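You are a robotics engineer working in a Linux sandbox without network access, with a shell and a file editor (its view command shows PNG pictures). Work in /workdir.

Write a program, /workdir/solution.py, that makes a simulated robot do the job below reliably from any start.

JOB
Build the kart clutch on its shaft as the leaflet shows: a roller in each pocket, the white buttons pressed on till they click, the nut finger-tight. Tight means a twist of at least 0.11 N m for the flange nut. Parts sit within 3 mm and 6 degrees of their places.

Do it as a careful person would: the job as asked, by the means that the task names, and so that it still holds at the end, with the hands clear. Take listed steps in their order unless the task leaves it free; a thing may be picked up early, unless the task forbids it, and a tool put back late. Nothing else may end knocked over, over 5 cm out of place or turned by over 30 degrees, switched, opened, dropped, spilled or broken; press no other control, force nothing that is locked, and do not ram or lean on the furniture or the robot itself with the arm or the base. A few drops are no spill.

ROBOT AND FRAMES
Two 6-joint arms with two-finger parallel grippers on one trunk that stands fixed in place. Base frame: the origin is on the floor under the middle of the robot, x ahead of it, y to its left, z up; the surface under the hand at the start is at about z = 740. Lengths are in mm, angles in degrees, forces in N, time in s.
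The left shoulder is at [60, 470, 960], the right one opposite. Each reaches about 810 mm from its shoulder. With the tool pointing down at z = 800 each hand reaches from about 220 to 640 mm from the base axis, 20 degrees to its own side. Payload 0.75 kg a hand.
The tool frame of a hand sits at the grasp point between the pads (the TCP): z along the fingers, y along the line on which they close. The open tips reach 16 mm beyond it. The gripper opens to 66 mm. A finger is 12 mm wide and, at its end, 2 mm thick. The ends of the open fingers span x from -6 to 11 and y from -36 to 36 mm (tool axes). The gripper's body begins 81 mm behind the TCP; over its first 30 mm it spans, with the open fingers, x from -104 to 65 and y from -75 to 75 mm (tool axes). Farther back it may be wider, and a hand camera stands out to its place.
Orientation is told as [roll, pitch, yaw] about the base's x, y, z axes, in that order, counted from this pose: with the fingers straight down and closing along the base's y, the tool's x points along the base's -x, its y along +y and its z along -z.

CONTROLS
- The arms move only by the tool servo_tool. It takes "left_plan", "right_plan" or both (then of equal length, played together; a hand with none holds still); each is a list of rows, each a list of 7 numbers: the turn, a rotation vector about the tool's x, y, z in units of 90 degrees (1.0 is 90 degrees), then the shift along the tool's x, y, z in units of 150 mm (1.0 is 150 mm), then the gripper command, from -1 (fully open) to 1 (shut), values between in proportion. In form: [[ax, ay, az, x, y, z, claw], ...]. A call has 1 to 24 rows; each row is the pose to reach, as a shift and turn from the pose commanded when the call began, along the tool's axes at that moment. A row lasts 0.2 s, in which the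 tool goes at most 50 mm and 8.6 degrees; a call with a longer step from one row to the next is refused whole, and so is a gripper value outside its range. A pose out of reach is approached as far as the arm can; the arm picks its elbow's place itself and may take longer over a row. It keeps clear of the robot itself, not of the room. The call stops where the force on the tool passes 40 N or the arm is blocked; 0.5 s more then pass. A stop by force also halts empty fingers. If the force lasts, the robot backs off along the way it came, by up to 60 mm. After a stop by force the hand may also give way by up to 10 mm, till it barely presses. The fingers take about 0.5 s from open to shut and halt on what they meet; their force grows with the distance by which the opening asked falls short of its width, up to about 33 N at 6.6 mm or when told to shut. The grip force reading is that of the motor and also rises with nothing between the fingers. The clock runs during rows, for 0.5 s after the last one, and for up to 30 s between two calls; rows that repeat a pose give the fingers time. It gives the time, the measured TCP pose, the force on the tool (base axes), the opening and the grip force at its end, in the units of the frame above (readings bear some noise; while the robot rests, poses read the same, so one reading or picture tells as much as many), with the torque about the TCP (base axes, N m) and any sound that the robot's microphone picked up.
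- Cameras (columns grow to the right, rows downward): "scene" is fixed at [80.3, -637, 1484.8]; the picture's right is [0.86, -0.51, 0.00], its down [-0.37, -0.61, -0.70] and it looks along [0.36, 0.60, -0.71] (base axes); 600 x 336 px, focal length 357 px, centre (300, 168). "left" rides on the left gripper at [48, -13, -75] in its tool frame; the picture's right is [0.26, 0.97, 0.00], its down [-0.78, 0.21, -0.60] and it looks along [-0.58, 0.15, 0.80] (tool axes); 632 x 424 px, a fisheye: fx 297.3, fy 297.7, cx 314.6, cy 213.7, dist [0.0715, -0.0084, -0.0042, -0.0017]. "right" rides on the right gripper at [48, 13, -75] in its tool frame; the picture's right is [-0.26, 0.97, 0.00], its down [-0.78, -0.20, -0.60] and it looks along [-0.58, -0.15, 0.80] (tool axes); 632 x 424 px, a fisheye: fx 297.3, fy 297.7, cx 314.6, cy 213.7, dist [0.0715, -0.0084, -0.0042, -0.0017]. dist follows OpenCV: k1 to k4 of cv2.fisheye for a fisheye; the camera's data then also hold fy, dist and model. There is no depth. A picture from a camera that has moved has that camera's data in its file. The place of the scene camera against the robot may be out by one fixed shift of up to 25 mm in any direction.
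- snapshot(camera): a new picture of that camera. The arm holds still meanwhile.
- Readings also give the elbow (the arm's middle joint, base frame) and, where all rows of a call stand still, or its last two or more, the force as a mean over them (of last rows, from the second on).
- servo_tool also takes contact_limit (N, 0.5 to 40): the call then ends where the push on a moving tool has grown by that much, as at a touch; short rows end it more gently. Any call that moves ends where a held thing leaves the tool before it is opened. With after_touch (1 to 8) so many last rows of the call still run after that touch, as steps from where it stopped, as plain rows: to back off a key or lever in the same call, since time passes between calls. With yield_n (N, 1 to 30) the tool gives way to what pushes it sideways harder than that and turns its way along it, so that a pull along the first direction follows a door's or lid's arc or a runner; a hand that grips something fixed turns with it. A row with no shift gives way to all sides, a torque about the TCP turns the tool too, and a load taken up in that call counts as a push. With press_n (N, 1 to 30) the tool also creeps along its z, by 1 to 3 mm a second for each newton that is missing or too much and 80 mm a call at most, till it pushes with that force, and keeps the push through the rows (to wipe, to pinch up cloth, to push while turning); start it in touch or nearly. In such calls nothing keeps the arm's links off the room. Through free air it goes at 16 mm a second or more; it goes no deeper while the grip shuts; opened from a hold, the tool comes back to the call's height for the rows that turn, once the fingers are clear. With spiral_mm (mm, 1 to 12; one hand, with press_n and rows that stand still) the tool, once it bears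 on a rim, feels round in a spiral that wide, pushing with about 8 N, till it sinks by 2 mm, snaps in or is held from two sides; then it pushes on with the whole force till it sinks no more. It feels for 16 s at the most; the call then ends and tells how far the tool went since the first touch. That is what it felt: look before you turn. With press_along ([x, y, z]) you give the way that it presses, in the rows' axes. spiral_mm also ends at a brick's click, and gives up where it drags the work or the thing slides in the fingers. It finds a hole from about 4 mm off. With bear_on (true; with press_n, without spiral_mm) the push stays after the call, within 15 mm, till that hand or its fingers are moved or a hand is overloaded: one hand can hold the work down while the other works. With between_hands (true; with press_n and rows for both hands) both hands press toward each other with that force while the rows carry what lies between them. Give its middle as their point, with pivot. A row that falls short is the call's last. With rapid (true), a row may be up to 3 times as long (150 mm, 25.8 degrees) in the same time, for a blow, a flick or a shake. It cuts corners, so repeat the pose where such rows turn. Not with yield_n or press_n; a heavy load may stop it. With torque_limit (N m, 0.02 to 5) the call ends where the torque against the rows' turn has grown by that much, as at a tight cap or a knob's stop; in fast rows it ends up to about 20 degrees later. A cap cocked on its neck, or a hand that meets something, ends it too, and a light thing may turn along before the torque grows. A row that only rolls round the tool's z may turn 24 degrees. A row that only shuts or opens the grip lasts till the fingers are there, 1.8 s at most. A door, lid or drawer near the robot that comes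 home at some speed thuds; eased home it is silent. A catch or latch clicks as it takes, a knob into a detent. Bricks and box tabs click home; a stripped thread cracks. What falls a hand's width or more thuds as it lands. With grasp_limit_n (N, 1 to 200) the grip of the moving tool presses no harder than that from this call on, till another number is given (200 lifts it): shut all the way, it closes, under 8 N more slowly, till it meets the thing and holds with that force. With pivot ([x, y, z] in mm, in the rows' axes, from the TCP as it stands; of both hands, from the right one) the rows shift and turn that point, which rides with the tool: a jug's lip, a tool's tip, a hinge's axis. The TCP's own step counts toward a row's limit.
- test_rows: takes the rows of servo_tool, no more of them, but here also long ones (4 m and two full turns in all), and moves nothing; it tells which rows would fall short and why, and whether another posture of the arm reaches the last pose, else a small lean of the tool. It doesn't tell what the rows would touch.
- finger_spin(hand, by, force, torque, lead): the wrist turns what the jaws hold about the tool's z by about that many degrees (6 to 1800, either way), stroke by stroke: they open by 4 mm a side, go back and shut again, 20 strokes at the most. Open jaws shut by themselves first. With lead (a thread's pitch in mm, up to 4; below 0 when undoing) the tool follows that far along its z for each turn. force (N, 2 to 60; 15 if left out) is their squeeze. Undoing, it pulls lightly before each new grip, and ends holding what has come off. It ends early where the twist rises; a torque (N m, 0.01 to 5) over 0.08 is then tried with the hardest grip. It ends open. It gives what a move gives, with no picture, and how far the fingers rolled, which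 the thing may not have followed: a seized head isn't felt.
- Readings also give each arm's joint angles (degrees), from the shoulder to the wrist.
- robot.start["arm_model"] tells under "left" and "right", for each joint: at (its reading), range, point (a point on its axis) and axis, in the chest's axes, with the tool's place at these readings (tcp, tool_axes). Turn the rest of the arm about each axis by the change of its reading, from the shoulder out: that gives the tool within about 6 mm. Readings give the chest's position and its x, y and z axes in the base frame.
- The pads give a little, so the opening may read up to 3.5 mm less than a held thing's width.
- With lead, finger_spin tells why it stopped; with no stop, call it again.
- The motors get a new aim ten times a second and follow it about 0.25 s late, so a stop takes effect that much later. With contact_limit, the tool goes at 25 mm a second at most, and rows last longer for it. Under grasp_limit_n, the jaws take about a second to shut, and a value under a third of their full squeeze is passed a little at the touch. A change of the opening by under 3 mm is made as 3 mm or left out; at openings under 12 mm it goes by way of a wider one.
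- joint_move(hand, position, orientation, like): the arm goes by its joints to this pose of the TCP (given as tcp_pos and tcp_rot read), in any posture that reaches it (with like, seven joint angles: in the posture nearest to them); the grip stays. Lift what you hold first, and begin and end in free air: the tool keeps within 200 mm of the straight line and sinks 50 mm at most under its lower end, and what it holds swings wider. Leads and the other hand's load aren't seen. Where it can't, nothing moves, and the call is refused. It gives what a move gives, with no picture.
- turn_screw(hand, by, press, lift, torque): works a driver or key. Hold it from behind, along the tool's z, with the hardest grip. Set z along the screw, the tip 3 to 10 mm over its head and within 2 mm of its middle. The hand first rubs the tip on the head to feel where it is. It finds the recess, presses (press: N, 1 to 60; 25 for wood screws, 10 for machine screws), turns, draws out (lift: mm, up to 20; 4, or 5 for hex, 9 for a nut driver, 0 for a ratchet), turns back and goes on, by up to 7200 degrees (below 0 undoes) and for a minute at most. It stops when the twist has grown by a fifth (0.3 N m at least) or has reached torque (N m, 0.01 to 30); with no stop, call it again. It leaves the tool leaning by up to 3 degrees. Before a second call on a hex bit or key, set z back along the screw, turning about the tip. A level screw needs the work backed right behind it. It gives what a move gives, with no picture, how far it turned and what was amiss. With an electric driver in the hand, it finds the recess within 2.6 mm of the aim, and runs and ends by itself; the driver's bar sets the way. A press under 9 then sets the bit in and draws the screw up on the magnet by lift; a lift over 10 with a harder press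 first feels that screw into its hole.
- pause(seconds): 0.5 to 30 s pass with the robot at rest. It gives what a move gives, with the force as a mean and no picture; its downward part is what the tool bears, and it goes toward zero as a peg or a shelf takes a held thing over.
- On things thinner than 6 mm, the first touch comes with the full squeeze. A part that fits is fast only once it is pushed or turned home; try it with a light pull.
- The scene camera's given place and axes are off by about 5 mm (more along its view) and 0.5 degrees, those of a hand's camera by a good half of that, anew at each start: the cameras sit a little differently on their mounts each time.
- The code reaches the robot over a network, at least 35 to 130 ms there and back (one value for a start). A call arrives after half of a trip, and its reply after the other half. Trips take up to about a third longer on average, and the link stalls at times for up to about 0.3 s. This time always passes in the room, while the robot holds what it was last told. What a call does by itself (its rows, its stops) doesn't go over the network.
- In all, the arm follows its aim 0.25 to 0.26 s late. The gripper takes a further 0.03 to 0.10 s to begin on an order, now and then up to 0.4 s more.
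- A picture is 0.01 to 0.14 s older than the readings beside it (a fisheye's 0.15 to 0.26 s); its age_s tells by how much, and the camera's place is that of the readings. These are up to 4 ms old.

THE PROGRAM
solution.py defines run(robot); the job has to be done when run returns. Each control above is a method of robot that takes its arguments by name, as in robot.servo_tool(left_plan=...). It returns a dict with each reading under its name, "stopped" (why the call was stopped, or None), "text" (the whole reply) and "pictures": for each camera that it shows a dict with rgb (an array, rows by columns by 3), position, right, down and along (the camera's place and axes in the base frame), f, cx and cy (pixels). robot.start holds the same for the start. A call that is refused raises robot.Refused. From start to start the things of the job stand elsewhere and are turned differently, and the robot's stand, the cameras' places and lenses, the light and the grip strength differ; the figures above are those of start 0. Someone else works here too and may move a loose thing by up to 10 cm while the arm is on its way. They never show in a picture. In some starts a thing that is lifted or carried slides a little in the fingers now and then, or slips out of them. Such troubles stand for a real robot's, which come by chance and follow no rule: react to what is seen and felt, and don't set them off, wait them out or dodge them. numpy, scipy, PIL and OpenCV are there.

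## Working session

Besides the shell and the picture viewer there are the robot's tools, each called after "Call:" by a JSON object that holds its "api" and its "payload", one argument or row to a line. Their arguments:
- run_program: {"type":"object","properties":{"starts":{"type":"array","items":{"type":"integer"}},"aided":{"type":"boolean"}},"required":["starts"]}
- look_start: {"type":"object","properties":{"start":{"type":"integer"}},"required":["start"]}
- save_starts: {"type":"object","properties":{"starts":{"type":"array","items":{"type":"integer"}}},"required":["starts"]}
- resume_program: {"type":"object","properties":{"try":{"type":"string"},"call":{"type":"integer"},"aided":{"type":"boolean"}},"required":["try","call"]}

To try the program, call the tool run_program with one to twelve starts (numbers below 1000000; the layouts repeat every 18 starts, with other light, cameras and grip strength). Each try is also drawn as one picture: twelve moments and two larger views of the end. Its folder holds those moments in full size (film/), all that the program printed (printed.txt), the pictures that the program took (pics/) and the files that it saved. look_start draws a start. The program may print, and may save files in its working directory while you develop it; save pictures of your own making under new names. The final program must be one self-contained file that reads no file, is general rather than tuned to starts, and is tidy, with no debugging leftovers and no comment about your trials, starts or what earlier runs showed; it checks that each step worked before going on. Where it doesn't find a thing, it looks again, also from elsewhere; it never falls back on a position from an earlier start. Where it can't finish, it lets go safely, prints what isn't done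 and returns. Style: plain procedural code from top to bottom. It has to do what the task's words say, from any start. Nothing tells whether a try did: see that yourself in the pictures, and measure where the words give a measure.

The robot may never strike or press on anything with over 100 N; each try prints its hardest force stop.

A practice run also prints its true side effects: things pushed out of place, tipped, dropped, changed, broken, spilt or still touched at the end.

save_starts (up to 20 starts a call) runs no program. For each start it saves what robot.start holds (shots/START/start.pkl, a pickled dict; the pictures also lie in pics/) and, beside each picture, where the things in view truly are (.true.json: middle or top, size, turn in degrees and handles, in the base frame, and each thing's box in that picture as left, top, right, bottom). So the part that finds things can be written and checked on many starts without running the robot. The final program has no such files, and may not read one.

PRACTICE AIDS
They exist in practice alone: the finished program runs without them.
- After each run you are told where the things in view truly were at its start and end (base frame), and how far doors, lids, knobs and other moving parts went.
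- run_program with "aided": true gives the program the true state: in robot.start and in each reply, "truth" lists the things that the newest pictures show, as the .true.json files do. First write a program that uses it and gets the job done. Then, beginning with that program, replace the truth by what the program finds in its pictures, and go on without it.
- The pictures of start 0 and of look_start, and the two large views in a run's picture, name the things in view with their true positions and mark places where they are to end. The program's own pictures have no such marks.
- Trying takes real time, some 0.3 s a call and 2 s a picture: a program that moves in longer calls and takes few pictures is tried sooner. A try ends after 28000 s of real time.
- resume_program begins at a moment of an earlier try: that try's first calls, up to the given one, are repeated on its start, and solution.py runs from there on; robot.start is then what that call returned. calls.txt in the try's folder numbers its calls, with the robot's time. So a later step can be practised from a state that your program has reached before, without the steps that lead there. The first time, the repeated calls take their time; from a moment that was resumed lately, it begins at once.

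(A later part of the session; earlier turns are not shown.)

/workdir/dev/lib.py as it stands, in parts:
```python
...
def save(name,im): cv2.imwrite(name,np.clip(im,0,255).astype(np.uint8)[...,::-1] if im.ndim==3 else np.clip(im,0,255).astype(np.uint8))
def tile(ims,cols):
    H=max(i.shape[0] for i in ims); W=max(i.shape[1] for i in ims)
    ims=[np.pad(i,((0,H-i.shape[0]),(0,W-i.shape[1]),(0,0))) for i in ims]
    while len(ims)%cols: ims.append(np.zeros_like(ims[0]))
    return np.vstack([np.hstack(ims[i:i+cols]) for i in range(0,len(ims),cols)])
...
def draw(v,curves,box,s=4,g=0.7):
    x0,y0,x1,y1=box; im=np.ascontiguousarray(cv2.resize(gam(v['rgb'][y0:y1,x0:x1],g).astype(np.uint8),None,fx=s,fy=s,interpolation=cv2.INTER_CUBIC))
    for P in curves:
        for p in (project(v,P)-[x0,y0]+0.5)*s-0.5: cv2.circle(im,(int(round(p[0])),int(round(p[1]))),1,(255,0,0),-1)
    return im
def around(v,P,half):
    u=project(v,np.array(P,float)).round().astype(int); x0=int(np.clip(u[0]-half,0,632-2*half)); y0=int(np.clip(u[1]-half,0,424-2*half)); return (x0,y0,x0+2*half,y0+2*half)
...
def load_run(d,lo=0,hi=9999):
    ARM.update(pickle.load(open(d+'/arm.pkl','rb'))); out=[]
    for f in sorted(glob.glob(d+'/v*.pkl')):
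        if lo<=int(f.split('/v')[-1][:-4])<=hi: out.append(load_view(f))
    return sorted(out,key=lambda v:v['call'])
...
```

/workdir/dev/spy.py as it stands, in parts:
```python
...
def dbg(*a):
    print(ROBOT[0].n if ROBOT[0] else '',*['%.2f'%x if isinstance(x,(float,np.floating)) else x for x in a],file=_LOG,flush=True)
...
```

Call:
{"api": "run_program", "payload": {
  "starts": [227,245,263,200,201,203,230,231,232,233,234,235],
  "aided": true
}}

```text
start 227: the program ran to its end; ended at 1993 s after 777 calls; force stops 0; side effects: none; picture: runs/036_start227/film.png
truly, at the start (base frame, mm): shaft spacer middle [355.0, -49.0, 745.0], turned 38.0 degrees; fixed sheave middle [521.0, 141.0, 769.0], turned -2.0 degrees; idler bushing middle [629.0, 226.0, 747.0], turned 103.0 degrees; sliding sheave middle [603.0, 336.0, 756.0], turned -26.0 degrees; roller weight middle [602.0, -214.0, 757.0], turned -30.0 degrees; roller weight middle [581.0, -250.0, 757.0], turned -30.0 degrees; roller weight middle [560.0, -286.0, 757.0], turned -30.0 degrees; roller weight middle [645.0, -239.0, 757.0], turned -30.0 degrees; roller weight middle [624.0, -275.0, 757.0], turned -30.0 degrees; roller weight middle [603.0, -312.0, 757.0], turned -30.0 degrees; ramp plate middle [613.0, -464.0, 748.0], turned 17.0 degrees; thick washer middle [483.0, -334.0, 742.0], turned -84.0 degrees; slide button middle [330.0, -235.0, 746.0], turned -130.0 degrees; slide button middle [363.0, -126.0, 746.0], turned -142.0 degrees; slide button middle [621.0, -40.0, 746.0], turned 63.0 degrees; flange nut middle [423.0, 34.0, 747.0], turned 68.0 degrees
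truly, at the end (base frame, mm): fixed sheave middle [545.0, -60.0, 809.0], turned 60.0 degrees; sliding sheave middle [546.0, -61.0, 822.0], turned -177.0 degrees; roller weight middle [561.0, -33.0, 827.0], turned -117.0 degrees; roller weight middle [525.0, -31.0, 827.0], turned -57.0 degrees; roller weight middle [511.0, -64.0, 827.0], turned 3.0 degrees; roller weight middle [528.0, -93.0, 827.0], turned 63.0 degrees; roller weight middle [579.0, -60.0, 827.0], turned 3.0 degrees; roller weight middle [564.0, -89.0, 827.0], turned -57.0 degrees; ramp plate middle [613.0, -464.0, 748.0], turned 17.0 degrees; thick washer middle [483.0, -334.0, 742.0], turned -84.0 degrees; slide button middle [510.0, -84.0, 839.0], turned -167.0 degrees; slide button middle [543.0, -19.0, 839.0], turned 148.0 degrees; slide button middle [632.0, -3.0, 746.0], turned 102.0 degrees; flange nut middle [423.0, 34.0, 747.0], turned 68.0 degrees
setback: the grip on the button missed
setback: the grip on the button missed
setback: the button is not where it was
setback: the button is beyond reach
setback: the button is beyond reach
the button is beyond reach
not done: button, ramp plate, washer, nut

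start 245: the program ran to its end; ended at 2040 s after 840 calls; force stops 0; side effects: none; picture: runs/036_start245/film.png
truly, at the start (base frame, mm): shaft spacer middle [355.0, -49.0, 745.0], turned 38.0 degrees; fixed sheave middle [521.0, 141.0, 769.0], turned -2.0 degrees; idler bushing middle [629.0, 226.0, 747.0], turned 103.0 degrees; sliding sheave middle [603.0, 336.0, 756.0], turned -26.0 degrees; roller weight middle [602.0, -214.0, 757.0], turned -30.0 degrees; roller weight middle [581.0, -250.0, 757.0], turned -30.0 degrees; roller weight middle [560.0, -286.0, 757.0], turned -30.0 degrees; roller weight middle [645.0, -239.0, 757.0], turned -30.0 degrees; roller weight middle [624.0, -275.0, 757.0], turned -30.0 degrees; roller weight middle [603.0, -312.0, 757.0], turned -30.0 degrees; ramp plate middle [613.0, -464.0, 748.0], turned 17.0 degrees; thick washer middle [483.0, -334.0, 742.0], turned -84.0 degrees; slide button middle [330.0, -235.0, 746.0], turned -130.0 degrees; slide button middle [363.0, -126.0, 746.0], turned -142.0 degrees; slide button middle [621.0, -40.0, 746.0], turned 63.0 degrees; flange nut middle [423.0, 34.0, 747.0], turned 68.0 degrees
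truly, at the end (base frame, mm): fixed sheave middle [545.0, -60.0, 809.0], turned 47.0 degrees; sliding sheave middle [546.0, -59.0, 822.0], turned -158.0 degrees; roller weight middle [512.0, -72.0, 827.0], turned 23.0 degrees; roller weight middle [571.0, -80.0, 827.0], turned -38.0 degrees; roller weight middle [518.0, -38.0, 827.0], turned -38.0 degrees; roller weight middle [541.0, -92.0, 827.0], turned 82.0 degrees; ramp plate middle [613.0, -464.0, 748.0], turned 17.0 degrees; thick washer middle [483.0, -334.0, 742.0], turned -84.0 degrees; slide button middle [520.0, -92.0, 839.0], turned 167.0 degrees; flange nut middle [423.0, 34.0, 747.0], turned 68.0 degrees; roller rest middle [601.0, -263.0, 746.0], turned -121.0 degrees
setback: the grip on the button missed
setback: the fingers met something over the button
setback: the fingers met something over the button
setback: the fingers met something over the button
setback: the button is beyond reach
setback: the button is beyond reach
the button is beyond reach
not done: button, ramp plate, washer, nut

start 263: the program ran to its end; ended at 2385 s after 964 calls; force stops 0; side effects: none; picture: runs/036_start263/film.png
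truly, at the start (base frame, mm): shaft spacer middle [355.0, -49.0, 745.0], turned 38.0 degrees; fixed sheave middle [521.0, 141.0, 769.0], turned -2.0 degrees; idler bushing middle [629.0, 226.0, 747.0], turned 103.0 degrees; sliding sheave middle [603.0, 336.0, 756.0], turned -26.0 degrees; roller weight middle [602.0, -214.0, 757.0], turned -30.0 degrees; roller weight middle [581.0, -250.0, 757.0], turned -30.0 degrees; roller weight middle [560.0, -286.0, 757.0], turned -30.0 degrees; roller weight middle [645.0, -239.0, 757.0], turned -30.0 degrees; roller weight middle [624.0, -275.0, 757.0], turned -30.0 degrees; roller weight middle [603.0, -312.0, 757.0], turned -30.0 degrees; ramp plate middle [613.0, -464.0, 748.0], turned 17.0 degrees; thick washer middle [483.0, -334.0, 742.0], turned -84.0 degrees; slide button middle [330.0, -235.0, 746.0], turned -130.0 degrees; slide button middle [363.0, -126.0, 746.0], turned -142.0 degrees; slide button middle [621.0, -40.0, 746.0], turned 63.0 degrees; flange nut middle [423.0, 34.0, 747.0], turned 68.0 degrees
truly, at the end (base frame, mm): fixed sheave middle [545.0, -60.0, 809.0], turned 15.0 degrees; sliding sheave middle [545.0, -60.0, 822.0], turned 152.0 degrees; roller weight middle [517.0, -78.0, 827.0], turned 32.0 degrees; roller weight middle [546.0, -93.0, 827.0], turned -88.0 degrees; ramp plate middle [545.0, -60.0, 846.0], turned 30.0 degrees; thick washer middle [545.0, -59.0, 856.0], turned 35.0 degrees; slide button middle [503.0, -62.0, 839.0], turned 152.0 degrees; flange nut middle [545.0, -60.0, 866.0], turned -102.0 degrees
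setback: the spacer is not where it was
setback: the spacer slipped out of the fingers
setback: the idler slipped out of the fingers
setback: the nut slipped out of the fingers
setback: the nut has shifted too far in the fingers
the clutch is built

start 200: the program ran to its end; ended at 1992 s after 831 calls; force stops 0; side effects: none; picture: runs/036_start200/film.png
truly, at the start (base frame, mm): shaft spacer middle [556.0, -149.0, 745.0], turned 25.0 degrees; fixed sheave middle [426.0, 90.0, 769.0], turned 82.0 degrees; idler bushing middle [490.0, -14.0, 747.0], turned 47.0 degrees; sliding sheave middle [435.0, 267.0, 756.0], turned 165.0 degrees; roller weight middle [405.0, -250.0, 757.0], turned 7.0 degrees; roller weight middle [410.0, -292.0, 757.0], turned 7.0 degrees; roller weight middle [415.0, -334.0, 757.0], turned 7.0 degrees; roller weight middle [455.0, -245.0, 757.0], turned 7.0 degrees; roller weight middle [460.0, -286.0, 757.0], turned 7.0 degrees; roller weight middle [464.0, -328.0, 757.0], turned 7.0 degrees; ramp plate middle [299.0, -425.0, 748.0], turned -169.0 degrees; thick washer middle [587.0, -89.0, 742.0], turned 28.0 degrees; slide button middle [539.0, -230.0, 746.0], turned 59.0 degrees; slide button middle [521.0, -89.0, 746.0], turned -18.0 degrees; slide button middle [360.0, -73.0, 746.0], turned 83.0 degrees; flange nut middle [269.0, -214.0, 747.0], turned -142.0 degrees
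truly, at the end (base frame, mm): fixed sheave middle [444.0, -110.0, 809.0], turned 102.0 degrees; sliding sheave middle [445.0, -110.0, 822.0], turned -92.0 degrees; roller weight middle [443.0, -142.0, 827.0], turned -92.0 degrees; roller weight middle [413.0, -126.0, 827.0], turned 28.0 degrees; ramp plate middle [446.0, -110.0, 846.0], turned 30.0 degrees; thick washer middle [445.0, -110.0, 856.0], turned 1.0 degrees; slide button middle [465.0, -147.0, 839.0], turned -145.0 degrees; slide button middle [403.0, -108.0, 839.0], turned 166.0 degrees; slide button middle [467.0, -74.0, 839.0], turned -40.0 degrees; flange nut middle [445.0, -110.0, 866.0], turned -30.0 degrees; roller rest middle [433.0, -290.0, 746.0], turned -84.0 degrees
setback: the washer is not where it was
setback: the grip on the button missed
setback: the button is not where it was
setback: the nut slipped out of the fingers
the clutch is built

start 201: the program ran to its end; ended at 2087 s after 832 calls; force stops 0; side effects: none; picture: runs/036_start201/film.png
truly, at the start (base frame, mm): shaft spacer middle [365.0, 81.0, 745.0], turned 37.0 degrees; fixed sheave middle [506.0, 87.0, 769.0], turned 11.0 degrees; idler bushing middle [278.0, 166.0, 747.0], turned 137.0 degrees; sliding sheave middle [644.0, 225.0, 756.0], turned 97.0 degrees; roller weight middle [372.0, -226.0, 757.0], turned -4.0 degrees; roller weight middle [369.0, -268.0, 757.0], turned -4.0 degrees; roller weight middle [365.0, -310.0, 757.0], turned -4.0 degrees; roller weight middle [422.0, -230.0, 757.0], turned -4.0 degrees; roller weight middle [418.0, -272.0, 757.0], turned -4.0 degrees; roller weight middle [415.0, -314.0, 757.0], turned -4.0 degrees; ramp plate middle [498.0,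 -446.0, 748.0], turned -84.0 degrees; thick washer middle [340.0, -143.0, 742.0], turned 9.0 degrees; slide button middle [626.0, -76.0, 746.0], turned -150.0 degrees; slide button middle [362.0, -374.0, 746.0], turned 146.0 degrees; slide button middle [406.0, -477.0, 746.0], turned 28.0 degrees; flange nut middle [475.0, -9.0, 747.0], turned 72.0 degrees
truly, at the end (base frame, mm): fixed sheave middle [495.0, -110.0, 809.0], turned -75.0 degrees; idler bushing middle [496.0, -110.0, 799.0], turned 144.0 degrees; sliding sheave middle [495.0, -111.0, 822.0], turned 31.0 degrees; roller weight middle [494.0, -78.0, 827.0], turned 91.0 degrees; roller weight middle [524.0, -127.0, 827.0], turned -30.0 degrees; roller weight middle [496.0, -146.0, 827.0], turned -89.0 degrees; roller weight middle [467.0, -127.0, 827.0], turned -149.0 degrees; roller weight middle [524.0, -93.0, 827.0], turned 32.0 degrees; roller weight middle [466.0, -95.0, 827.0], turned 151.0 degrees; ramp plate middle [495.0, -110.0, 846.0], turned 149.0 degrees; thick washer middle [495.0, -111.0, 856.0], turned -81.0 degrees; slide button middle [516.0, -147.0, 839.0], turned -171.0 degrees; slide button middle [515.0, -74.0, 839.0], turned 105.0 degrees; slide button middle [453.0, -111.0, 839.0], turned 114.0 degrees; flange nut middle [495.0, -110.0, 866.0], turned -58.0 degrees; roller rest middle [390.0, -271.0, 746.0], turned -95.0 degrees
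setback: the nut slipped out of the fingers
setback: the right arm was held up on its way
the clutch is built

start 203: the program ran to its end; ended at 1902 s after 813 calls; force stops 0; side effects: none; picture: runs/036_start203/film.png
truly, at the start (base frame, mm): shaft spacer middle [449.0, -14.0, 745.0], turned -79.0 degrees; fixed sheave middle [312.0, 64.0, 769.0], turned 73.0 degrees; idler bushing middle [557.0, -46.0, 747.0], turned 119.0 degrees; sliding sheave middle [462.0, 234.0, 756.0], turned -86.0 degrees; roller weight middle [469.0, -338.0, 757.0], turned 24.0 degrees; roller weight middle [486.0, -376.0, 757.0], turned 24.0 degrees; roller weight middle [503.0, -414.0, 757.0], turned 24.0 degrees; roller weight middle [515.0, -317.0, 757.0], turned 24.0 degrees; roller weight middle [532.0, -356.0, 757.0], turned 24.0 degrees; roller weight middle [549.0, -394.0, 757.0], turned 24.0 degrees; ramp plate middle [426.0, -579.0, 748.0], turned 147.0 degrees; thick washer middle [308.0, -238.0, 742.0], turned -34.0 degrees; slide button middle [394.0, -342.0, 746.0], turned -58.0 degrees; slide button middle [544.0, -569.0, 746.0], turned -101.0 degrees; slide button middle [612.0, -294.0, 746.0], turned 42.0 degrees; flange nut middle [574.0, -168.0, 747.0], turned -154.0 degrees
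truly, at the end (base frame, mm): fixed sheave middle [445.0, -160.0, 809.0], turned 74.0 degrees; sliding sheave middle [445.0, -159.0, 822.0], turned -93.0 degrees; roller weight middle [416.0, -174.0, 827.0], turned 27.0 degrees; roller weight middle [443.0, -196.0, 827.0], turned 87.0 degrees; ramp plate middle [445.0, -159.0, 846.0], turned 149.0 degrees; thick washer middle [446.0, -160.0, 856.0], turned 163.0 degrees; slide button middle [403.0, -157.0, 839.0], turned -151.0 degrees; slide button middle [468.0, -124.0, 839.0], turned -50.0 degrees; slide button middle [464.0, -197.0, 839.0], turned -86.0 degrees; flange nut middle [445.0, -160.0, 866.0], turned 16.0 degrees; roller rest middle [507.0, -366.0, 746.0], turned -66.0 degrees
setback: the roller slipped out of the fingers
setback: the nut slipped out of the fingers
the clutch is built

start 230: the program ran to its end; ended at 1778 s after 741 calls; force stops 0; side effects: none; picture: runs/036_start230/film.png
truly, at the start (base frame, mm): shaft spacer middle [593.0, -293.0, 745.0], turned -159.0 degrees; fixed sheave middle [557.0, 107.0, 769.0], turned 31.0 degrees; idler bushing middle [340.0, -252.0, 747.0], turned 91.0 degrees; sliding sheave middle [315.0, 99.0, 756.0], turned 111.0 degrees; roller weight middle [450.0, -276.0, 757.0], turned 3.0 degrees; roller weight middle [452.0, -318.0, 757.0], turned 3.0 degrees; roller weight middle [455.0, -360.0, 757.0], turned 3.0 degrees; roller weight middle [500.0, -273.0, 757.0], turned 3.0 degrees; roller weight middle [502.0, -315.0, 757.0], turned 3.0 degrees; roller weight middle [505.0, -357.0, 757.0], turned 3.0 degrees; ramp plate middle [473.0, -557.0, 748.0], turned -127.0 degrees; thick washer middle [587.0, -378.0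, 742.0], turned -124.0 degrees; slide button middle [378.0, -389.0, 746.0], turned 76.0 degrees; slide button middle [646.0, -306.0, 746.0], turned -8.0 degrees; flange nut middle [571.0, -435.0, 747.0], turned 3.0 degrees; roller rest middle [478.0, -317.0, 746.0], turned -87.0 degrees
truly, at the end (base frame, mm): fixed sheave middle [495.0, -110.0, 809.0], turned 43.0 degrees; idler bushing middle [494.0, -111.0, 799.0], turned 117.0 degrees; sliding sheave middle [495.0, -110.0, 822.0], turned 149.0 degrees; roller weight middle [523.0, -94.0, 827.0], turned 29.0 degrees; roller weight middle [495.0, -143.0, 827.0], turned -91.0 degrees; roller weight middle [466.0, -126.0, 827.0], turned -151.0 degrees; ramp plate middle [496.0, -110.0, 846.0], turned -90.0 degrees; thick washer middle [496.0, -110.0, 856.0], turned -93.0 degrees; slide button middle [453.0, -109.0, 839.0], turned -158.0 degrees; slide button middle [515.0, -147.0, 839.0], turned -94.0 degrees; slide button middle [517.0, -74.0, 839.0], turned -53.0 degrees; flange nut middle [495.0, -110.0, 866.0], turned 137.0 degrees; roller rest middle [474.0, -317.0, 746.0], turned -87.0 degrees
setback: the nut slipped out of the fingers
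the clutch is built

start 231: the program ran to its end; ended at 2071 s after 867 calls; force stops 0; side effects: none; picture: runs/036_start231/film.png
truly, at the start (base frame, mm): shaft spacer middle [414.0, 147.0, 745.0], turned 12.0 degrees; fixed sheave middle [545.0, 118.0, 769.0], turned 14.0 degrees; idler bushing middle [348.0, -61.0, 747.0], turned -106.0 degrees; sliding sheave middle [481.0, 389.0, 756.0], turned 144.0 degrees; roller weight middle [491.0, -142.0, 757.0], turned -12.0 degrees; roller weight middle [482.0, -184.0, 757.0], turned -12.0 degrees; roller weight middle [473.0, -225.0, 757.0], turned -12.0 degrees; roller weight middle [539.0, -153.0, 757.0], turned -12.0 degrees; roller weight middle [531.0, -194.0, 757.0], turned -12.0 degrees; roller weight middle [522.0, -235.0, 757.0], turned -12.0 degrees; ramp plate middle [576.0, -361.0, 748.0], turned -36.0 degrees; thick washer middle [605.0, -76.0, 742.0], turned -87.0 degrees; slide button middle [600.0, -216.0, 746.0], turned -67.0 degrees; slide button middle [267.0, -293.0, 746.0], turned -75.0 degrees; slide button middle [366.0, -130.0, 746.0], turned -32.0 degrees; flange nut middle [246.0, -130.0, 747.0], turned -24.0 degrees
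truly, at the end (base frame, mm): fixed sheave middle [495.0, -10.0, 809.0], turned -46.0 degrees; sliding sheave middle [495.0, -9.0, 822.0], turned 152.0 degrees; roller weight middle [523.0, 8.0, 827.0], turned 33.0 degrees; roller weight middle [465.0, -28.0, 827.0], turned 33.0 degrees; roller weight middle [496.0, -45.0, 827.0], turned -88.0 degrees; ramp plate middle [495.0, -9.0, 846.0], turned 31.0 degrees; thick washer middle [496.0, -10.0, 856.0], turned -65.0 degrees; slide button middle [517.0, -45.0, 839.0], turned -11.0 degrees; slide button middle [453.0, -11.0, 839.0], turned 158.0 degrees; slide button middle [514.0, 28.0, 839.0], turned 167.0 degrees; flange nut middle [495.0, -10.0, 866.0], turned 17.0 degrees; roller rest middle [506.0, -189.0, 746.0], turned -102.0 degrees
setback: the button is not where it was
setback: the nut slipped out of the fingers
the clutch is built

start 232: the program ran to its end; ended at 1851 s after 794 calls; force stops 0; side effects: none; picture: runs/036_start232/film.png
truly, at the start (base frame, mm): shaft spacer middle [356.0, -51.0, 745.0], turned -166.0 degrees; fixed sheave middle [458.0, 38.0, 769.0], turned 158.0 degrees; idler bushing middle [553.0, -72.0, 747.0], turned -150.0 degrees; sliding sheave middle [591.0, 213.0, 756.0], turned -64.0 degrees; roller weight middle [253.0, -204.0, 757.0], turned 36.0 degrees; roller weight middle [278.0, -238.0, 757.0], turned 36.0 degrees; roller weight middle [303.0, -272.0, 757.0], turned 36.0 degrees; roller weight middle [294.0, -175.0, 757.0], turned 36.0 degrees; roller weight middle [318.0, -209.0, 757.0], turned 36.0 degrees; roller weight middle [343.0, -242.0, 757.0], turned 36.0 degrees; ramp plate middle [364.0, -490.0, 748.0], turned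 -103.0 degrees; thick washer middle [600.0, -174.0, 742.0], turned 56.0 degrees; slide button middle [553.0, -307.0, 746.0], turned 136.0 degrees; slide button middle [397.0, -603.0, 746.0], turned -6.0 degrees; slide button middle [449.0, -286.0, 746.0], turned -169.0 degrees; flange nut middle [548.0, -245.0, 747.0], turned 70.0 degrees
truly, at the end (base frame, mm): fixed sheave middle [445.0, -159.0, 809.0], turned -154.0 degrees; sliding sheave middle [446.0, -160.0, 822.0], turned -92.0 degrees; roller weight middle [413.0, -177.0, 827.0], turned 28.0 degrees; roller weight middle [444.0, -195.0, 827.0], turned 88.0 degrees; ramp plate middle [445.0, -160.0, 846.0], turned -90.0 degrees; thick washer middle [445.0, -160.0, 856.0], turned 116.0 degrees; slide button middle [468.0, -125.0, 839.0], turned 116.0 degrees; slide button middle [404.0, -159.0, 839.0], turned -162.0 degrees; slide button middle [465.0, -197.0, 839.0], turned -61.0 degrees; flange nut middle [445.0, -160.0, 866.0], turned -57.0 degrees; roller rest middle [297.0, -225.0, 746.0], turned -54.0 degrees
setback: the button slipped out of the fingers
setback: the nut slipped out of the fingers
the clutch is built

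start 233: the program ran to its end; ended at 1307 s after 545 calls; force stops 0; side effects: none; picture: runs/036_start233/film.png
truly, at the start (base frame, mm): shaft spacer middle [478.0, 279.0, 745.0], turned 116.0 degrees; fixed sheave middle [491.0, 148.0, 769.0], turned -170.0 degrees; idler bushing middle [330.0, 210.0, 747.0], turned -162.0 degrees; sliding sheave middle [358.0, 357.0, 756.0], turned 135.0 degrees; roller weight middle [279.0, -79.0, 757.0], turned 24.0 degrees; roller weight middle [297.0, -117.0, 757.0], turned 24.0 degrees; roller weight middle [314.0, -155.0, 757.0], turned 24.0 degrees; roller weight middle [325.0, -58.0, 757.0], turned 24.0 degrees; roller weight middle [342.0, -96.0, 757.0], turned 24.0 degrees; roller weight middle [359.0, -135.0, 757.0], turned 24.0 degrees; ramp plate middle [492.0, -436.0, 748.0], turned -173.0 degrees; thick washer middle [319.0, 66.0, 742.0], turned 38.0 degrees; slide button middle [618.0, -167.0, 746.0], turned 129.0 degrees; slide button middle [315.0, -290.0, 746.0], turned 144.0 degrees; flange nut middle [290.0, -233.0, 747.0], turned 61.0 degrees; roller rest middle [320.0, -106.0, 746.0], turned -66.0 degrees
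truly, at the end (base frame, mm): fixed sheave middle [445.0, -10.0, 809.0], turned -150.0 degrees; sliding sheave middle [445.0, -10.0, 822.0], turned -172.0 degrees; roller weight middle [479.0, -6.0, 827.0], turned 8.0 degrees; roller weight middle [433.0, -40.0, 827.0], turned 68.0 degrees; roller weight middle [457.0, 20.0, 827.0], turned 68.0 degrees; roller weight middle [467.0, -39.0, 827.0], turned 128.0 degrees; roller weight middle [411.0, -16.0, 828.0], turned 16.0 degrees; roller weight middle [450.0, -49.0, 828.0], turned 150.0 degrees; ramp plate middle [492.0, -436.0, 748.0], turned -173.0 degrees; thick washer middle [319.0, 66.0, 742.0], turned 38.0 degrees; slide button middle [551.0, 363.0, 746.0], turned -64.0 degrees; slide button middle [618.0, -167.0, 746.0], turned 129.0 degrees; slide button middle [315.0, -290.0, 746.0], turned 144.0 degrees; flange nut middle [290.0, -233.0, 747.0], turned 61.0 degrees
no roller is to be seen
not done: roller, button, button, button, ramp plate, washer, nut

start 234: the program ran to its end; ended at 2231 s after 897 calls; force stops 0; side effects: none; picture: runs/036_start234/film.png
truly, at the start (base frame, mm): shaft spacer middle [565.0, 206.0, 745.0], turned 155.0 degrees; fixed sheave middle [253.0, -58.0, 769.0], turned -47.0 degrees; idler bushing middle [452.0, 67.0, 747.0], turned -117.0 degrees; sliding sheave middle [469.0, 318.0, 756.0], turned -55.0 degrees; roller weight middle [433.0, -200.0, 757.0], turned -7.0 degrees; roller weight middle [427.0, -241.0, 757.0], turned -7.0 degrees; roller weight middle [422.0, -283.0, 757.0], turned -7.0 degrees; roller weight middle [482.0, -206.0, 757.0], turned -7.0 degrees; roller weight middle [477.0, -248.0, 757.0], turned -7.0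 degrees; roller weight middle [472.0, -289.0, 757.0], turned -7.0 degrees; ramp plate middle [237.0, -206.0, 748.0], turned 169.0 degrees; thick washer middle [446.0, -411.0, 742.0], turned 103.0 degrees; slide button middle [593.0, -258.0, 746.0], turned 70.0 degrees; slide button middle [585.0, -22.0, 746.0], turned 57.0 degrees; slide button middle [316.0, -399.0, 746.0], turned -26.0 degrees; flange nut middle [590.0, -80.0, 747.0], turned -24.0 degrees
truly, at the end (base frame, mm): fixed sheave middle [445.0, -60.0, 809.0], turned -49.0 degrees; sliding sheave middle [445.0, -61.0, 822.0], turned -87.0 degrees; roller weight middle [444.0, -26.0, 827.0], turned -87.0 degrees; roller weight middle [474.0, -75.0, 827.0], turned -27.0 degrees; roller weight middle [473.0, -43.0, 827.0], turned 33.0 degrees; roller weight middle [446.0, -96.0, 827.0], turned 93.0 degrees; roller weight middle [417.0, -78.0, 827.0], turned -147.0 degrees; ramp plate middle [445.0, -61.0, 846.0], turned -89.0 degrees; thick washer middle [445.0, -59.0, 856.0], turned -106.0 degrees; slide button middle [403.0, -63.0, 839.0], turned 104.0 degrees; slide button middle [464.0, -23.0, 839.0], turned 112.0 degrees; slide button middle [468.0, -96.0, 839.0], turned -131.0 degrees; flange nut middle [445.0, -60.0, 866.0], turned -85.0 degrees; roller rest middle [453.0, -245.0, 746.0], turned -97.0 degrees
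setback: the spacer is not down on its seat
setback: the nut slipped out of the fingers
setback: the nut does not sit on the thread
the clutch is built

start 235: the program ran to its end; ended at 1983 s after 804 calls; force stops 0; side effects: none; picture: runs/036_start235/film.png
truly, at the start (base frame, mm): shaft spacer middle [388.0, -214.0, 745.0], turned -140.0 degrees; fixed sheave middle [549.0, 59.0, 769.0], turned -42.0 degrees; idler bushing middle [396.0, -281.0, 747.0], turned 99.0 degrees; sliding sheave middle [445.0, 302.0, 756.0], turned 118.0 degrees; roller weight middle [511.0, -280.0, 757.0], turned -7.0 degrees; roller weight middle [506.0, -321.0, 757.0], turned -7.0 degrees; roller weight middle [501.0, -363.0, 757.0], turned -7.0 degrees; roller weight middle [561.0, -286.0, 757.0], turned -7.0 degrees; roller weight middle [556.0, -328.0, 757.0], turned -7.0 degrees; roller weight middle [550.0, -369.0, 757.0], turned -7.0 degrees; ramp plate middle [271.0, -251.0, 748.0], turned 54.0 degrees; thick washer middle [659.0, -99.0, 742.0], turned -62.0 degrees; slide button middle [489.0, -473.0, 746.0], turned 117.0 degrees; slide button middle [594.0, -131.0, 746.0], turned -76.0 degrees; slide button middle [565.0, -439.0, 746.0], turned 150.0 degrees; flange nut middle [654.0, -365.0, 747.0], turned -55.0 degrees
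truly, at the end (base frame, mm): fixed sheave middle [495.0, -160.0, 809.0], turned 75.0 degrees; sliding sheave middle [495.0, -160.0, 822.0], turned 150.0 degrees; roller weight middle [467.0, -177.0, 827.0], turned -149.0 degrees; ramp plate middle [494.0, -160.0, 846.0], turned 29.0 degrees; thick washer middle [494.0, -161.0, 856.0], turned -32.0 degrees; slide button middle [453.0, -160.0, 839.0], turned -159.0 degrees; slide button middle [516.0, -196.0, 839.0], turned -173.0 degrees; flange nut middle [495.0, -160.0, 866.0], turned 164.0 degrees; roller rest middle [531.0, -324.0, 746.0], turned -98.0 degrees
setback: the nut slipped out of the fingers
the clutch is built
```

```bash
cd /workdir; cp -r src src_036; grep -h "deeper\|shallower" runs/036_start*/dbg.txt | sed 's/  */ /g' | head -30; for d in runs/036_start*; do grep -A14 "== sliding" $d/dbg.txt | grep regrip | head -1 | sed 's/  */ /g'; done; grep -n "== roller\|pocket\|sheave \[\|turn sheave\|SETBACK" runs/036_start233/dbg.txt | sed 's/  */ /g' | tail -62
```

```text
254 deeper [-1.9 -1.7 21.6] [-2. 0.7 1.8] 36.00
289 shallower [ 0.1 -0.5 28.1] [ 2.1 -4. -2.5] 37.50
200 deeper [ 1.2 -3.5 24.4] [-1.3 0.3 1.7] 36.50
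240 shallower [-0.3 -2.2 35.7] [ 1.9 -2.4 -2.5] 34.90
179 deeper [-0.2 0.2 18.8] [-1.3 0.2 1.4] 36.00
189 shallower [ 0.4 0.8 22. ] [ 0.5 -2. -2.4] 36.00
202 deeper [-1.2 -0.7 18.6] [-2.3 -4.2 5. ] 36.30
222 shallower [-2.4 -1.7 20.1] [ 1.4 1.4 -2.3] 37.20
256 deeper [ 2.4 1.1 22.6] [-2.4 1.3 1.7] 36.50
311 shallower [ 3.4 -2.4 27.5] [ 3.8 -4.3 -2. ] 35.10
185 deeper [ 0.2 -0. 20.4] [-0.7 -1.8 1.4] 35.90
206 shallower [-1.8 -2.3 27.2] [ 1.9 1.2 -2.2] 35.10
207 deeper [ 3.1 -2.2 22.2] [-3.3 0.3 4.2] 36.30
226 shallower [ 1.6 -0.7 23.7] [ 2.1 -2.2 -2.2] 35.20
187 deeper [ 0.9 -0. 17.8] [-1.4 0.4 1.1] 36.00
197 shallower [ 0.4 0.9 22.5] [ 0.5 -1.1 -2.1] 34.60
210 deeper [-0.5 -0.2 18.1] [-0.5 -1.3 1.4] 36.00
227 shallower [-1.8 0.4 23.1] [ 2.5 1.7 -2.3] 35.30
186 deeper [-0.6 0.1 21. ] [-0.9 1.6 5.9] 36.80
204 shallower [-0.9 0.3 21.9] [ 2.5 -3.7 -2.2] 36.10
270 deeper [ 5.2 -1.3 18.7] [-2.2 0.2 1.6] 35.90
293 shallower [ 0.9 -1.5 24.8] [ 1.4 -2.1 -2.4] 35.10
234 deeper [ 0.2 -0.1 18.6] [-2.3 1.2 3.7] 36.40
246 shallower [ 0.1 1. 20.8] [-0.2 -0.1 -2.7] 37.10
258 deeper [ 1. 2.5 19.7] [-2.5 -4.4 1.9] 36.50
278 shallower [ 2.3 2.5 28.4] [ 0.7 0.4 -2.5] 37.10
239 deeper [ 1.5 3.5 21.8] [-2. 1.1 2.7] 36.90
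284 shallower [ 1.5 -1.6 28.2] [ 1.1 -1.7 -2.5] 36.00
258 deeper [ 3. 0.6 24.1] [-0.4 0.3 1.8] 36.50
304 shallower [ 3.1 -2.3 35.3] [ 3.3 -3.4 -2. ] 37.20
261 regrip 0 [ 0.2 -0. -0. ] [ 0.2 -0. -0. ] 0.15 [39. 45. 45.]
207 regrip 2 [ 0.2 -0.1 -0. ] [ 4.6 -0.3 7. ] 2.77 [22. 36. 40.]
208 regrip 0 [ 0. 0. -0.] [ 0. 0. -0.] 0.13 [53. 58. 58.]
263 regrip 0 [0.1 0. 0. ] [0.1 0. 0. ] 1.39 [36. 44. 45.]
192 regrip 1 [-0. 0. -0.] [-0.7 -0.1 1.9] 0.05 [46. 58. 58.]
214 regrip 0 [ 0. -0.1 0. ] [ 0. -0.1 0. ] 0.10 [42. 45. 45.]
216 regrip 0 [ 0. -0. 0.] [ 0. -0. 0.] -0.17 [56. 58. 58.]
193 regrip 0 [ 0.3 -0.2 -0. ] [ 0.3 -0.2 -0. ] -0.56 [40. 48. 49.]
277 regrip 1 [ 0. -0. 0.] [-0.2 -0.1 2.3] 0.14 [33. 44. 44.]
264 regrip 0 [ 0. -0.1 0. ] [ 0. -0.1 0. ] 0.15 [58. 61. 61.]
246 regrip 0 [ 0.2 -0.1 0. ] [ 0.2 -0.1 0. ] 3.25 [33. 35. 36.]
265 regrip 0 [0.1 0. 0. ] [0.1 0. 0. ] 0.09 [41. 43. 43.]
3:60 spot sliding sheave [358.4 354.3 740. ] 0.00 0.96 0.49
4:60 spot fixed sheave [491.1 144.9 740. ] 0.00 0.97 0.56
64:117 sight fixed sheave [0.4 0.5 0. ] 0.00 0.00 0.43 0.83
80:144 on shaft fixed sheave [ 0.1 -0.4 0.9] 0.52 [69. 64. 42. 25. 21. 22. 17. 15. 13. 24. 24. 15.]
103:180 sight sliding sheave [0.1 1.4 0. ] 0.12 0.00 0.52 1.00
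119:209 on shaft sliding sheave [ 0.1 0.1 -0.6] 0.44 [64. 53. 40. 34. 30. 27. 26. 26. 24.]
121:209 == roller right 0.43 fit 20/0 30/10
129:223 sheave [ 0.4 -0.2 0. ] 0.24 0.43
133:233 sheave [ 1.4 -0.3 0. ] -0.65 0.61
134:233 pocket 120 [-0. 1.1 -0.4] 1.00
136:233 == roller right 0.43 fit 24/0 -89/-10
144:246 sheave [ 1.8 -0.2 0. ] 0.35 0.62
148:255 sheave [ 1.8 -0.2 0. ] 0.58 0.62
149:255 pocket 120 [-0. 1. -0.5] 1.00
150:255 pocket 180 [-0. -0.4 -0.9] 1.00
152:255 == roller right 0.78 fit 22/-25 -88/-25
160:268 sheave [2. 0. 0.] 0.12 0.54
165:278 sheave [-0.5 -1.1 0. ] -2.67 0.60
166:278 pocket 0 [-0. -2.5 -0.5] 1.00
167:278 pocket 120 [ 0. -1. 5.3] 0.56
168:278 pocket 180 [-0. 3.1 -7.3] 0.41
169:281 sheave [-0.3 -0.2 0. ] 0.18 0.57
170:281 pocket 0 [-0. -2.1 -0.1] 1.00
171:281 pocket 120 [0. 1.5 6.1] 0.44
172:281 pocket 180 [-0. 2.1 -6.9] 0.34
173:284 sheave [-0.4 -0.8 0. ] -0.14 0.60
174:284 pocket 0 [-0. 2. -1.7] 1.00
175:284 pocket 120 [ 0. -2.1 4.3] 0.58
176:284 pocket 180 [-0. 2.7 -6.9] 0.39
177:284 == roller right 0.43 fit 21/0 -91/-10
185:297 sheave [-0.1 -0.8 0. ] 0.05 0.60
191:312 sheave [ 1.1 -0.2 0. ] -26.02 0.61
192:312 pocket 0 [-0. -0.5 -0.2] 1.00
193:312 pocket 120 [0. 2.4 3.9] 0.44
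194:312 pocket 180 [-0. -0.7 -0.7] 1.00
196:312 == roller right 0.67 fit 25/0 -177/-29
204:327 sheave [ 0.8 -0.6 0. ] 0.42 0.59
208:336 sheave [ 1.2 -0.4 0. ] 0.36 0.58
209:336 pocket 0 [-0. -1.6 -1.1] 1.00
210:336 pocket 120 [ 0. -2.6 4.1] 0.50
211:336 pocket 180 [ 0. -0.5 0.7] 1.00
212:336 pocket 300 [0. 0.7 0.4] 1.00
214:336 == roller right 0.94 fit 26/0 -56/-29
222:350 sheave [ 1. -0.5 0. ] 0.10 0.61
227:360 sheave [-0.2 -0.6 0. ] 4.54 0.63
228:360 pocket 0 [0. 1.2 0.3] 1.00
229:360 pocket 120 [0. 0.9 4.3] 0.47
230:360 pocket 180 [-0. 2. -0.3] 1.00
231:360 pocket 240 [-0. -1.3 -0.4] 1.00
232:360 pocket 300 [-0. 0.1 -0.3] 1.00
```

```bash
cd /workdir; sed -n '136,176p;233,262p' runs/036_start233/dbg.txt | sed 's/  */ /g' | cut -c1-150; cat > /tmp/s4.py <<'E'
exec(open('/workdir/dev/lib.py').read())
V=load_run('runs/036_start233',255,360); ims=[]
for v in V:
    if v['call'] in (255,268,278,284,312,360):
        ax=np.array([445,-10,828.]); ims.append(draw(v,[],around(v,ax,110 if v['call']!=268 else 200),2 if v['call']!=268 else 1))
        print(v['call'],[(t['centre'],t['yaw'],t['tilt']) for t in v['truth'] if ('roller w' in t['name'] or 'sliding' in t['name']) and t['centre'][2]>800])
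save('/tmp/a.png',tile(ims,3))
E
python3 /tmp/s4.py
```

```text
233 == roller right 0.43 fit 24/0 -89/-10
237 fits [58. 31.]
237 sight roller [0.6 1.5 0. ] 0.77 90.00 0.58 1.00
238 bring 0 [0.4 1. 1.2]
239 down [ 0.2 -0.4 -0.4] [-2.3 -3.4 1.6]
240 gripped 11.70
242 in hand [0.2 0. 0. ] 0.44
246 regrip 0 [ 0.1 -0.4 0. ] [ 0.1 -0.4 0. ] -4.15 [53. 53. 54.]
246 sheave [ 1.8 -0.2 0. ] 0.35 0.62
247 bring 1 [ 0.2 -0.9 -0.5]
248 sink 12.46 7.46 [ 0.6 -0. -4.3] [-4.5 -4.4 0.1]
249 sink 4.25 5.50 [-0.6 -0.9 -0.2] [-0.9 -0.5 1.4]
255 sheave [ 1.8 -0.2 0. ] 0.58 0.62
255 pocket 120 [-0. 1. -0.5] 1.00
255 pocket 180 [-0. -0.4 -0.9] 1.00
255 ## done roller cpu 2 t 629.50
255 == roller right 0.78 fit 22/-25 -88/-25
259 fits [61. 41.]
259 sight roller [0.4 1.1 0. ] 1.48 90.00 0.61 1.00
260 bring 0 [-0.2 0.1 0.8]
261 down [-0.1 -1.4 0.2] [-0. -0. 1.5]
262 gripped 11.70
264 in hand [ 0.5 -0. 0. ] 0.46
268 regrip 0 [-0.4 -0.2 1. ] [-0.4 -0.2 1. ] 1.60 [50. 50. 50.]
268 sheave [2. 0. 0.] 0.12 0.54
269 bring 1 [0.2 0.1 1.1]
270 sink 10.87 5.87 [ 0.2 -1. -6.1] [-0.5 -0.3 1.2]
271 sink 6.12 5.50 [-1.1 -1.1 -1.7] [1. 1.1 1.4]
272 sink 1.67 5.50 [-0.1 0.2 3.1] [-1.5 -1.6 1.9]
278 sheave [-0.5 -1.1 0. ] -2.67 0.60
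278 pocket 0 [-0. -2.5 -0.5] 1.00
278 pocket 120 [ 0. -1. 5.3] 0.56
278 pocket 180 [-0. 3.1 -7.3] 0.41
281 sheave [-0.3 -0.2 0. ] 0.18 0.57
281 pocket 0 [-0. -2.1 -0.1] 1.00
281 pocket 120 [0. 1.5 6.1] 0.44
281 pocket 180 [-0. 2.1 -6.9] 0.34
284 sheave [-0.4 -0.8 0. ] -0.14 0.60
284 pocket 0 [-0. 2. -1.7] 1.00
284 pocket 120 [ 0. -2.1 4.3] 0.58
284 pocket 180 [-0. 2.7 -6.9] 0.39
360 ## done roller cpu 2 t 872.80
421 spot ramp plate [ 490.7 -438.9 740. ] 0.00 0.91 0.57
421 spot roller [294.5 681. 757. ] 90.00 0.59 0.23
421 spot washer [318.2 63.1 740. ] 0.00 1.00 0.63
421 spot washer [729.1 338.5 740. ] 0.00 0.54 0.18
421 spot washer [ 621.5 -171.6 740. ] 0.00 0.49 0.31
421 spot washer [390.4 -41.1 756. ] 0.00 0.47 0.16
421 spot nut [ 289.7 -237. 740. ] 0.00 0.99 0.57
421 spot nut [ 186.3 -620.8 752.5] 106.00 0.35 0.32
421 spot nut [179.2 149. 752.5] 106.00 0.33 0.35
421 spot nut [182.8 377. 752.5] 106.00 0.32 0.36
421 spot button [ 314. -292.4 746.5] 90.00 1.00 0.40
421 spot button [552.3 360.7 746.5] 90.00 0.99 0.40
421 spot button [ 619.2 -171.3 746.5] 90.00 0.97 0.41
421 spot button [395.6 -36.9 762.5] 90.00 0.69 0.17
421 spot button [605. -87.9 746.5] 90.00 0.61 0.17
421 spot button [392.7 -68.9 762.5] 90.00 0.61 0.23
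481 spot ramp plate [ 490.5 -439.1 740. ] 0.00 0.90 0.57
481 spot washer [318. 63.1 740. ] 0.00 1.00 0.61
481 spot washer [ 622.6 -173. 740. ] 0.00 0.45 0.31
481 spot washer [550.8 360.9 740. ] 0.00 0.43 0.30
481 spot washer [ 316.5 -293. 740. ] 0.00 0.41 0.36
481 spot nut [ 289.7 -236.8 740. ] 0.00 0.95 0.58
481 spot nut [ 779. -721.7 752.5] 106.00 0.42 0.31
481 spot nut [ 739.7 -721. 752.5] 106.00 0.37 0.27
481 spot nut [ 195. -624.3 752.5] 106.00 0.35 0.26
481 spot button [ 314.2 -292. 746.5] 90.00 1.00 0.43
481 spot button [551. 360.7 746.5] 90.00 1.00 0.37
481 spot button [ 618.1 -169.7 746.5] 90.00 1.00 0.40
481 spot button [721. 356.8 746.5] 90.00 0.52 0.08
255 [([447.0, -10.0, 822.0], -149.0, 0), ([447.0, -45.0, 827.0], 92.0, 90), ([418.0, -27.0, 827.0], -148.0, 90)]
268 [([447.0, -10.0, 822.0], -149.0, 0), ([447.0, -45.0, 827.0], 92.0, 90), ([446.0, 25.0, 848.0], -83.0, 90), ([418.0, -27.0, 827.0], -148.0, 90)]
278 [([444.0, -10.0, 822.0], -151.0, 0), ([442.0, -44.0, 828.0], 104.0, 41), ([446.0, 26.0, 827.0], -91.0, 90), ([415.0, -28.0, 828.0], 37.0, 138)]
284 [([444.0, -10.0, 822.0], -151.0, 0), ([442.0, -44.0, 828.0], 104.0, 41), ([446.0, 26.0, 827.0], -91.0, 90), ([415.0, -28.0, 828.0], 37.0, 138)]
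312 [([446.0, -10.0, 822.0], -177.0, 0), ([430.0, -41.0, 827.0], 68.0, 90), ([462.0, 21.0, 827.0], 63.0, 90), ([412.0, -12.0, 828.0], 6.0, 143), ([451.0, -50.0, 828.0], 137.0, 45)]
360 [([445.0, -10.0, 822.0], -172.0, 0), ([479.0, -6.0, 827.0], 8.0, 90), ([433.0, -40.0, 827.0], 68.0, 90), ([457.0, 20.0, 827.0], 68.0, 90), ([467.0, -39.0, 827.0], 128.0, 90), ([411.0, -16.0, 828.0], 16.0, 138), ([450.0, -49.0, 828.0], 150.0, 32)]
```

View /tmp/a.png

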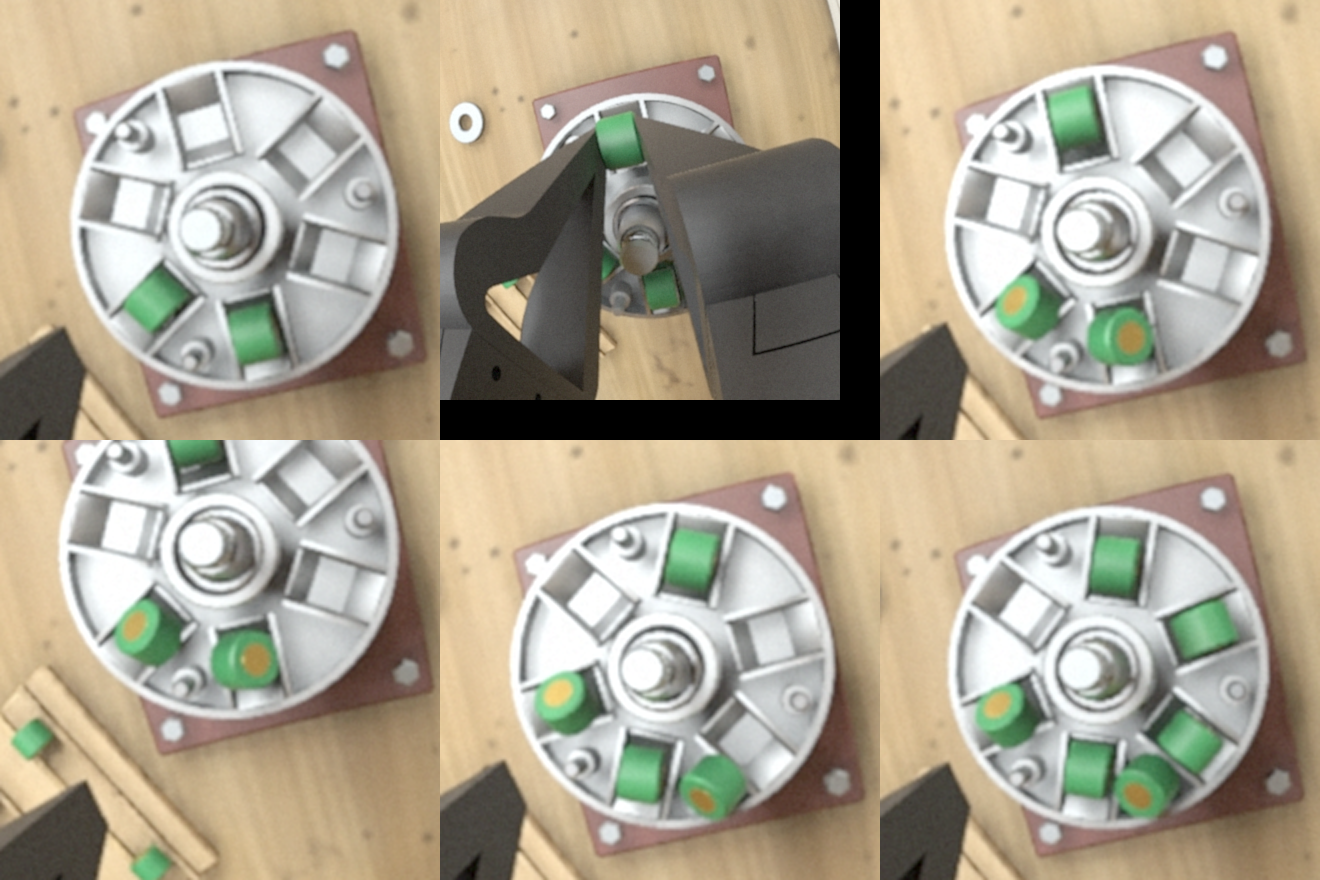

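```bash
cd /workdir; python3 - <<'E'
import pickle,numpy as np,glob
np.set_printoptions(precision=1,suppress=True,linewidth=200)
L=pickle.load(open('/workdir/runs/036_start233/log.pkl','rb'))
for n,k,kw,r,aim,load in L:
    if 269<=n<=277 or 248<=n<=253:
        h='right'; print(n,len(kw.get('right_plan',[])),np.array(r[h+'_tcp_pos']),np.array(r[h+'_tcp_rot']),np.array(r.get(h+'_mean force',r[h+'_contact_force'])),r[h+'_width'],r[h+'_grip_force'],r.get('heard',''))
# all roller releases: last sink error z, width before/after opening
rows=[]
for d in sorted(glob.glob('runs/03[16]_start*')):
    L={x[0]:x for x in pickle.load(open(d+'/log.pkl','rb'))}; cur=None
    for l in open(d+'/dbg.txt'):
        w=l.replace('[',' ').replace(']',' ').split()
        if ' == ' in l: cur=w[3] if w[2]=='roller' and 'fit' in w else None; last=None
        elif cur and w[1]=='sink': last=(int(w[0]),float(w[6]))
        elif cur and w[1]=='sheave' and last:
            n=last[0]; 
            if n+2 in L and n+1 in L: rows.append((last[1],L[n+2][3][cur+'_width']-L[n+1][3][cur+'_width'],L[n+2][3][cur+'_grip_force'],float(w[5]),d[5:],n))
            cur=None
rows.sort(reverse=True); print(len(rows)); 
for r in rows[:16]: print('%.1f opened %.1f grip %.1f turned %.1f %s %d'%r)
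print(np.percentile([r[0] for r in rows],[0,5,25,50,75,95]))
E
```

```text
248 10 [446.9 -51.  851.9] [ -3.1  12.5 -93.4] [-4.5 -4.4  0.1] 11.7 32.8 
249 10 [448.1 -50.2 847.8] [ -2.9  12.7 -93.5] [-0.9 -0.5  1.4] 11.7 32.8 
250 2 [448.4 -50.  847.8] [ -2.8  12.8 -93.5] [ 1.3  2.4 -0.9] 11.7 32.5 
251 5 [449.2 -49.5 847.8] [ -2.7  12.9 -93.5] [ 3.7  3.7 -0.1] 20.7 0.1 
252 13 [449.3 -49.9 893.5] [ -2.9  12.8 -93.4] [ 0.1  0.4 -2.3] 20.7 0.1 
253 11 [460.2 -37.1 932.5] [ -3.7  22.2 -94.6] [-0.6  0.  -2.2] 66.0 0.0 
269 9 [448.4  14.9 860.7] [ -3.3  26.9 -94.9] [0.7 0.7 1.3] 11.7 33.0 
270 10 [448.4  15.8 856. ] [ -3.5  27.1 -95.1] [-0.5 -0.3  1.2] 11.7 33.1 
271 10 [449.7  15.9 851.5] [ -3.3  27.1 -95.3] [1.  1.1 1.4] 11.7 32.9 
272 9 [448.8  14.8 846.7] [ -3.6  26.7 -95.4] [-1.5 -1.6  1.9] 11.7 33.2 
273 2 [449.   14.8 846.9] [ -3.6  26.7 -95.4] [-0.2  0.2 -0.7] 11.7 33.2 
274 5 [449.4  15.2 847.8] [ -3.5  26.9 -95.4] [-1.  -0.7  0.7] 20.7 0.2 
275 13 [448.7  13.4 893.2] [ -3.5  26.6 -95.3] [-0.4  0.  -2.4] 20.7 0.1 
276 11 [460.6 -37.  933.2] [ -3.7  22.5 -94.6] [6.4 5.8 0.2] 66.0 0.2 
277 2 [461.  -36.7 933.3] [ -3.5  22.7 -94.6] [3.6 3.4 0.9] 66.0 0.1 
145
3.5 opened 9.1 grip 0.1 turned 0.1 031_start24 353
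3.3 opened 9.0 grip 0.1 turned -2.6 031_start28 301
3.2 opened 9.0 grip 0.1 turned -3.0 031_start36 239
3.1 opened 9.0 grip 0.2 turned -2.7 036_start233 272
2.8 opened 9.0 grip 0.1 turned 1.5 036_start200 409
2.8 opened 9.0 grip 0.1 turned -1.7 031_start57 298
2.7 opened 8.9 grip 0.0 turned -0.4 031_start67 235
2.7 opened 8.9 grip 0.0 turned -0.5 036_start234 387
2.6 opened 9.1 grip 0.2 turned 0.6 031_start58 331
2.6 opened 9.0 grip 0.0 turned -0.0 031_start36 355
2.6 opened 8.9 grip 0.1 turned 2.9 036_start230 323
2.5 opened 9.0 grip 0.0 turned 4.0 031_start28 326
2.5 opened 8.8 grip 0.1 turned -0.3 031_start61 314
2.4 opened 9.0 grip 0.1 turned 3.2 036_start203 263
2.4 opened 9.0 grip 0.1 turned -0.3 031_start84 388
2.4 opened 8.8 grip 0.0 turned -2.9 031_start61 287
[-3.  -1.2 -0.2  0.6  1.5  2.7]
```

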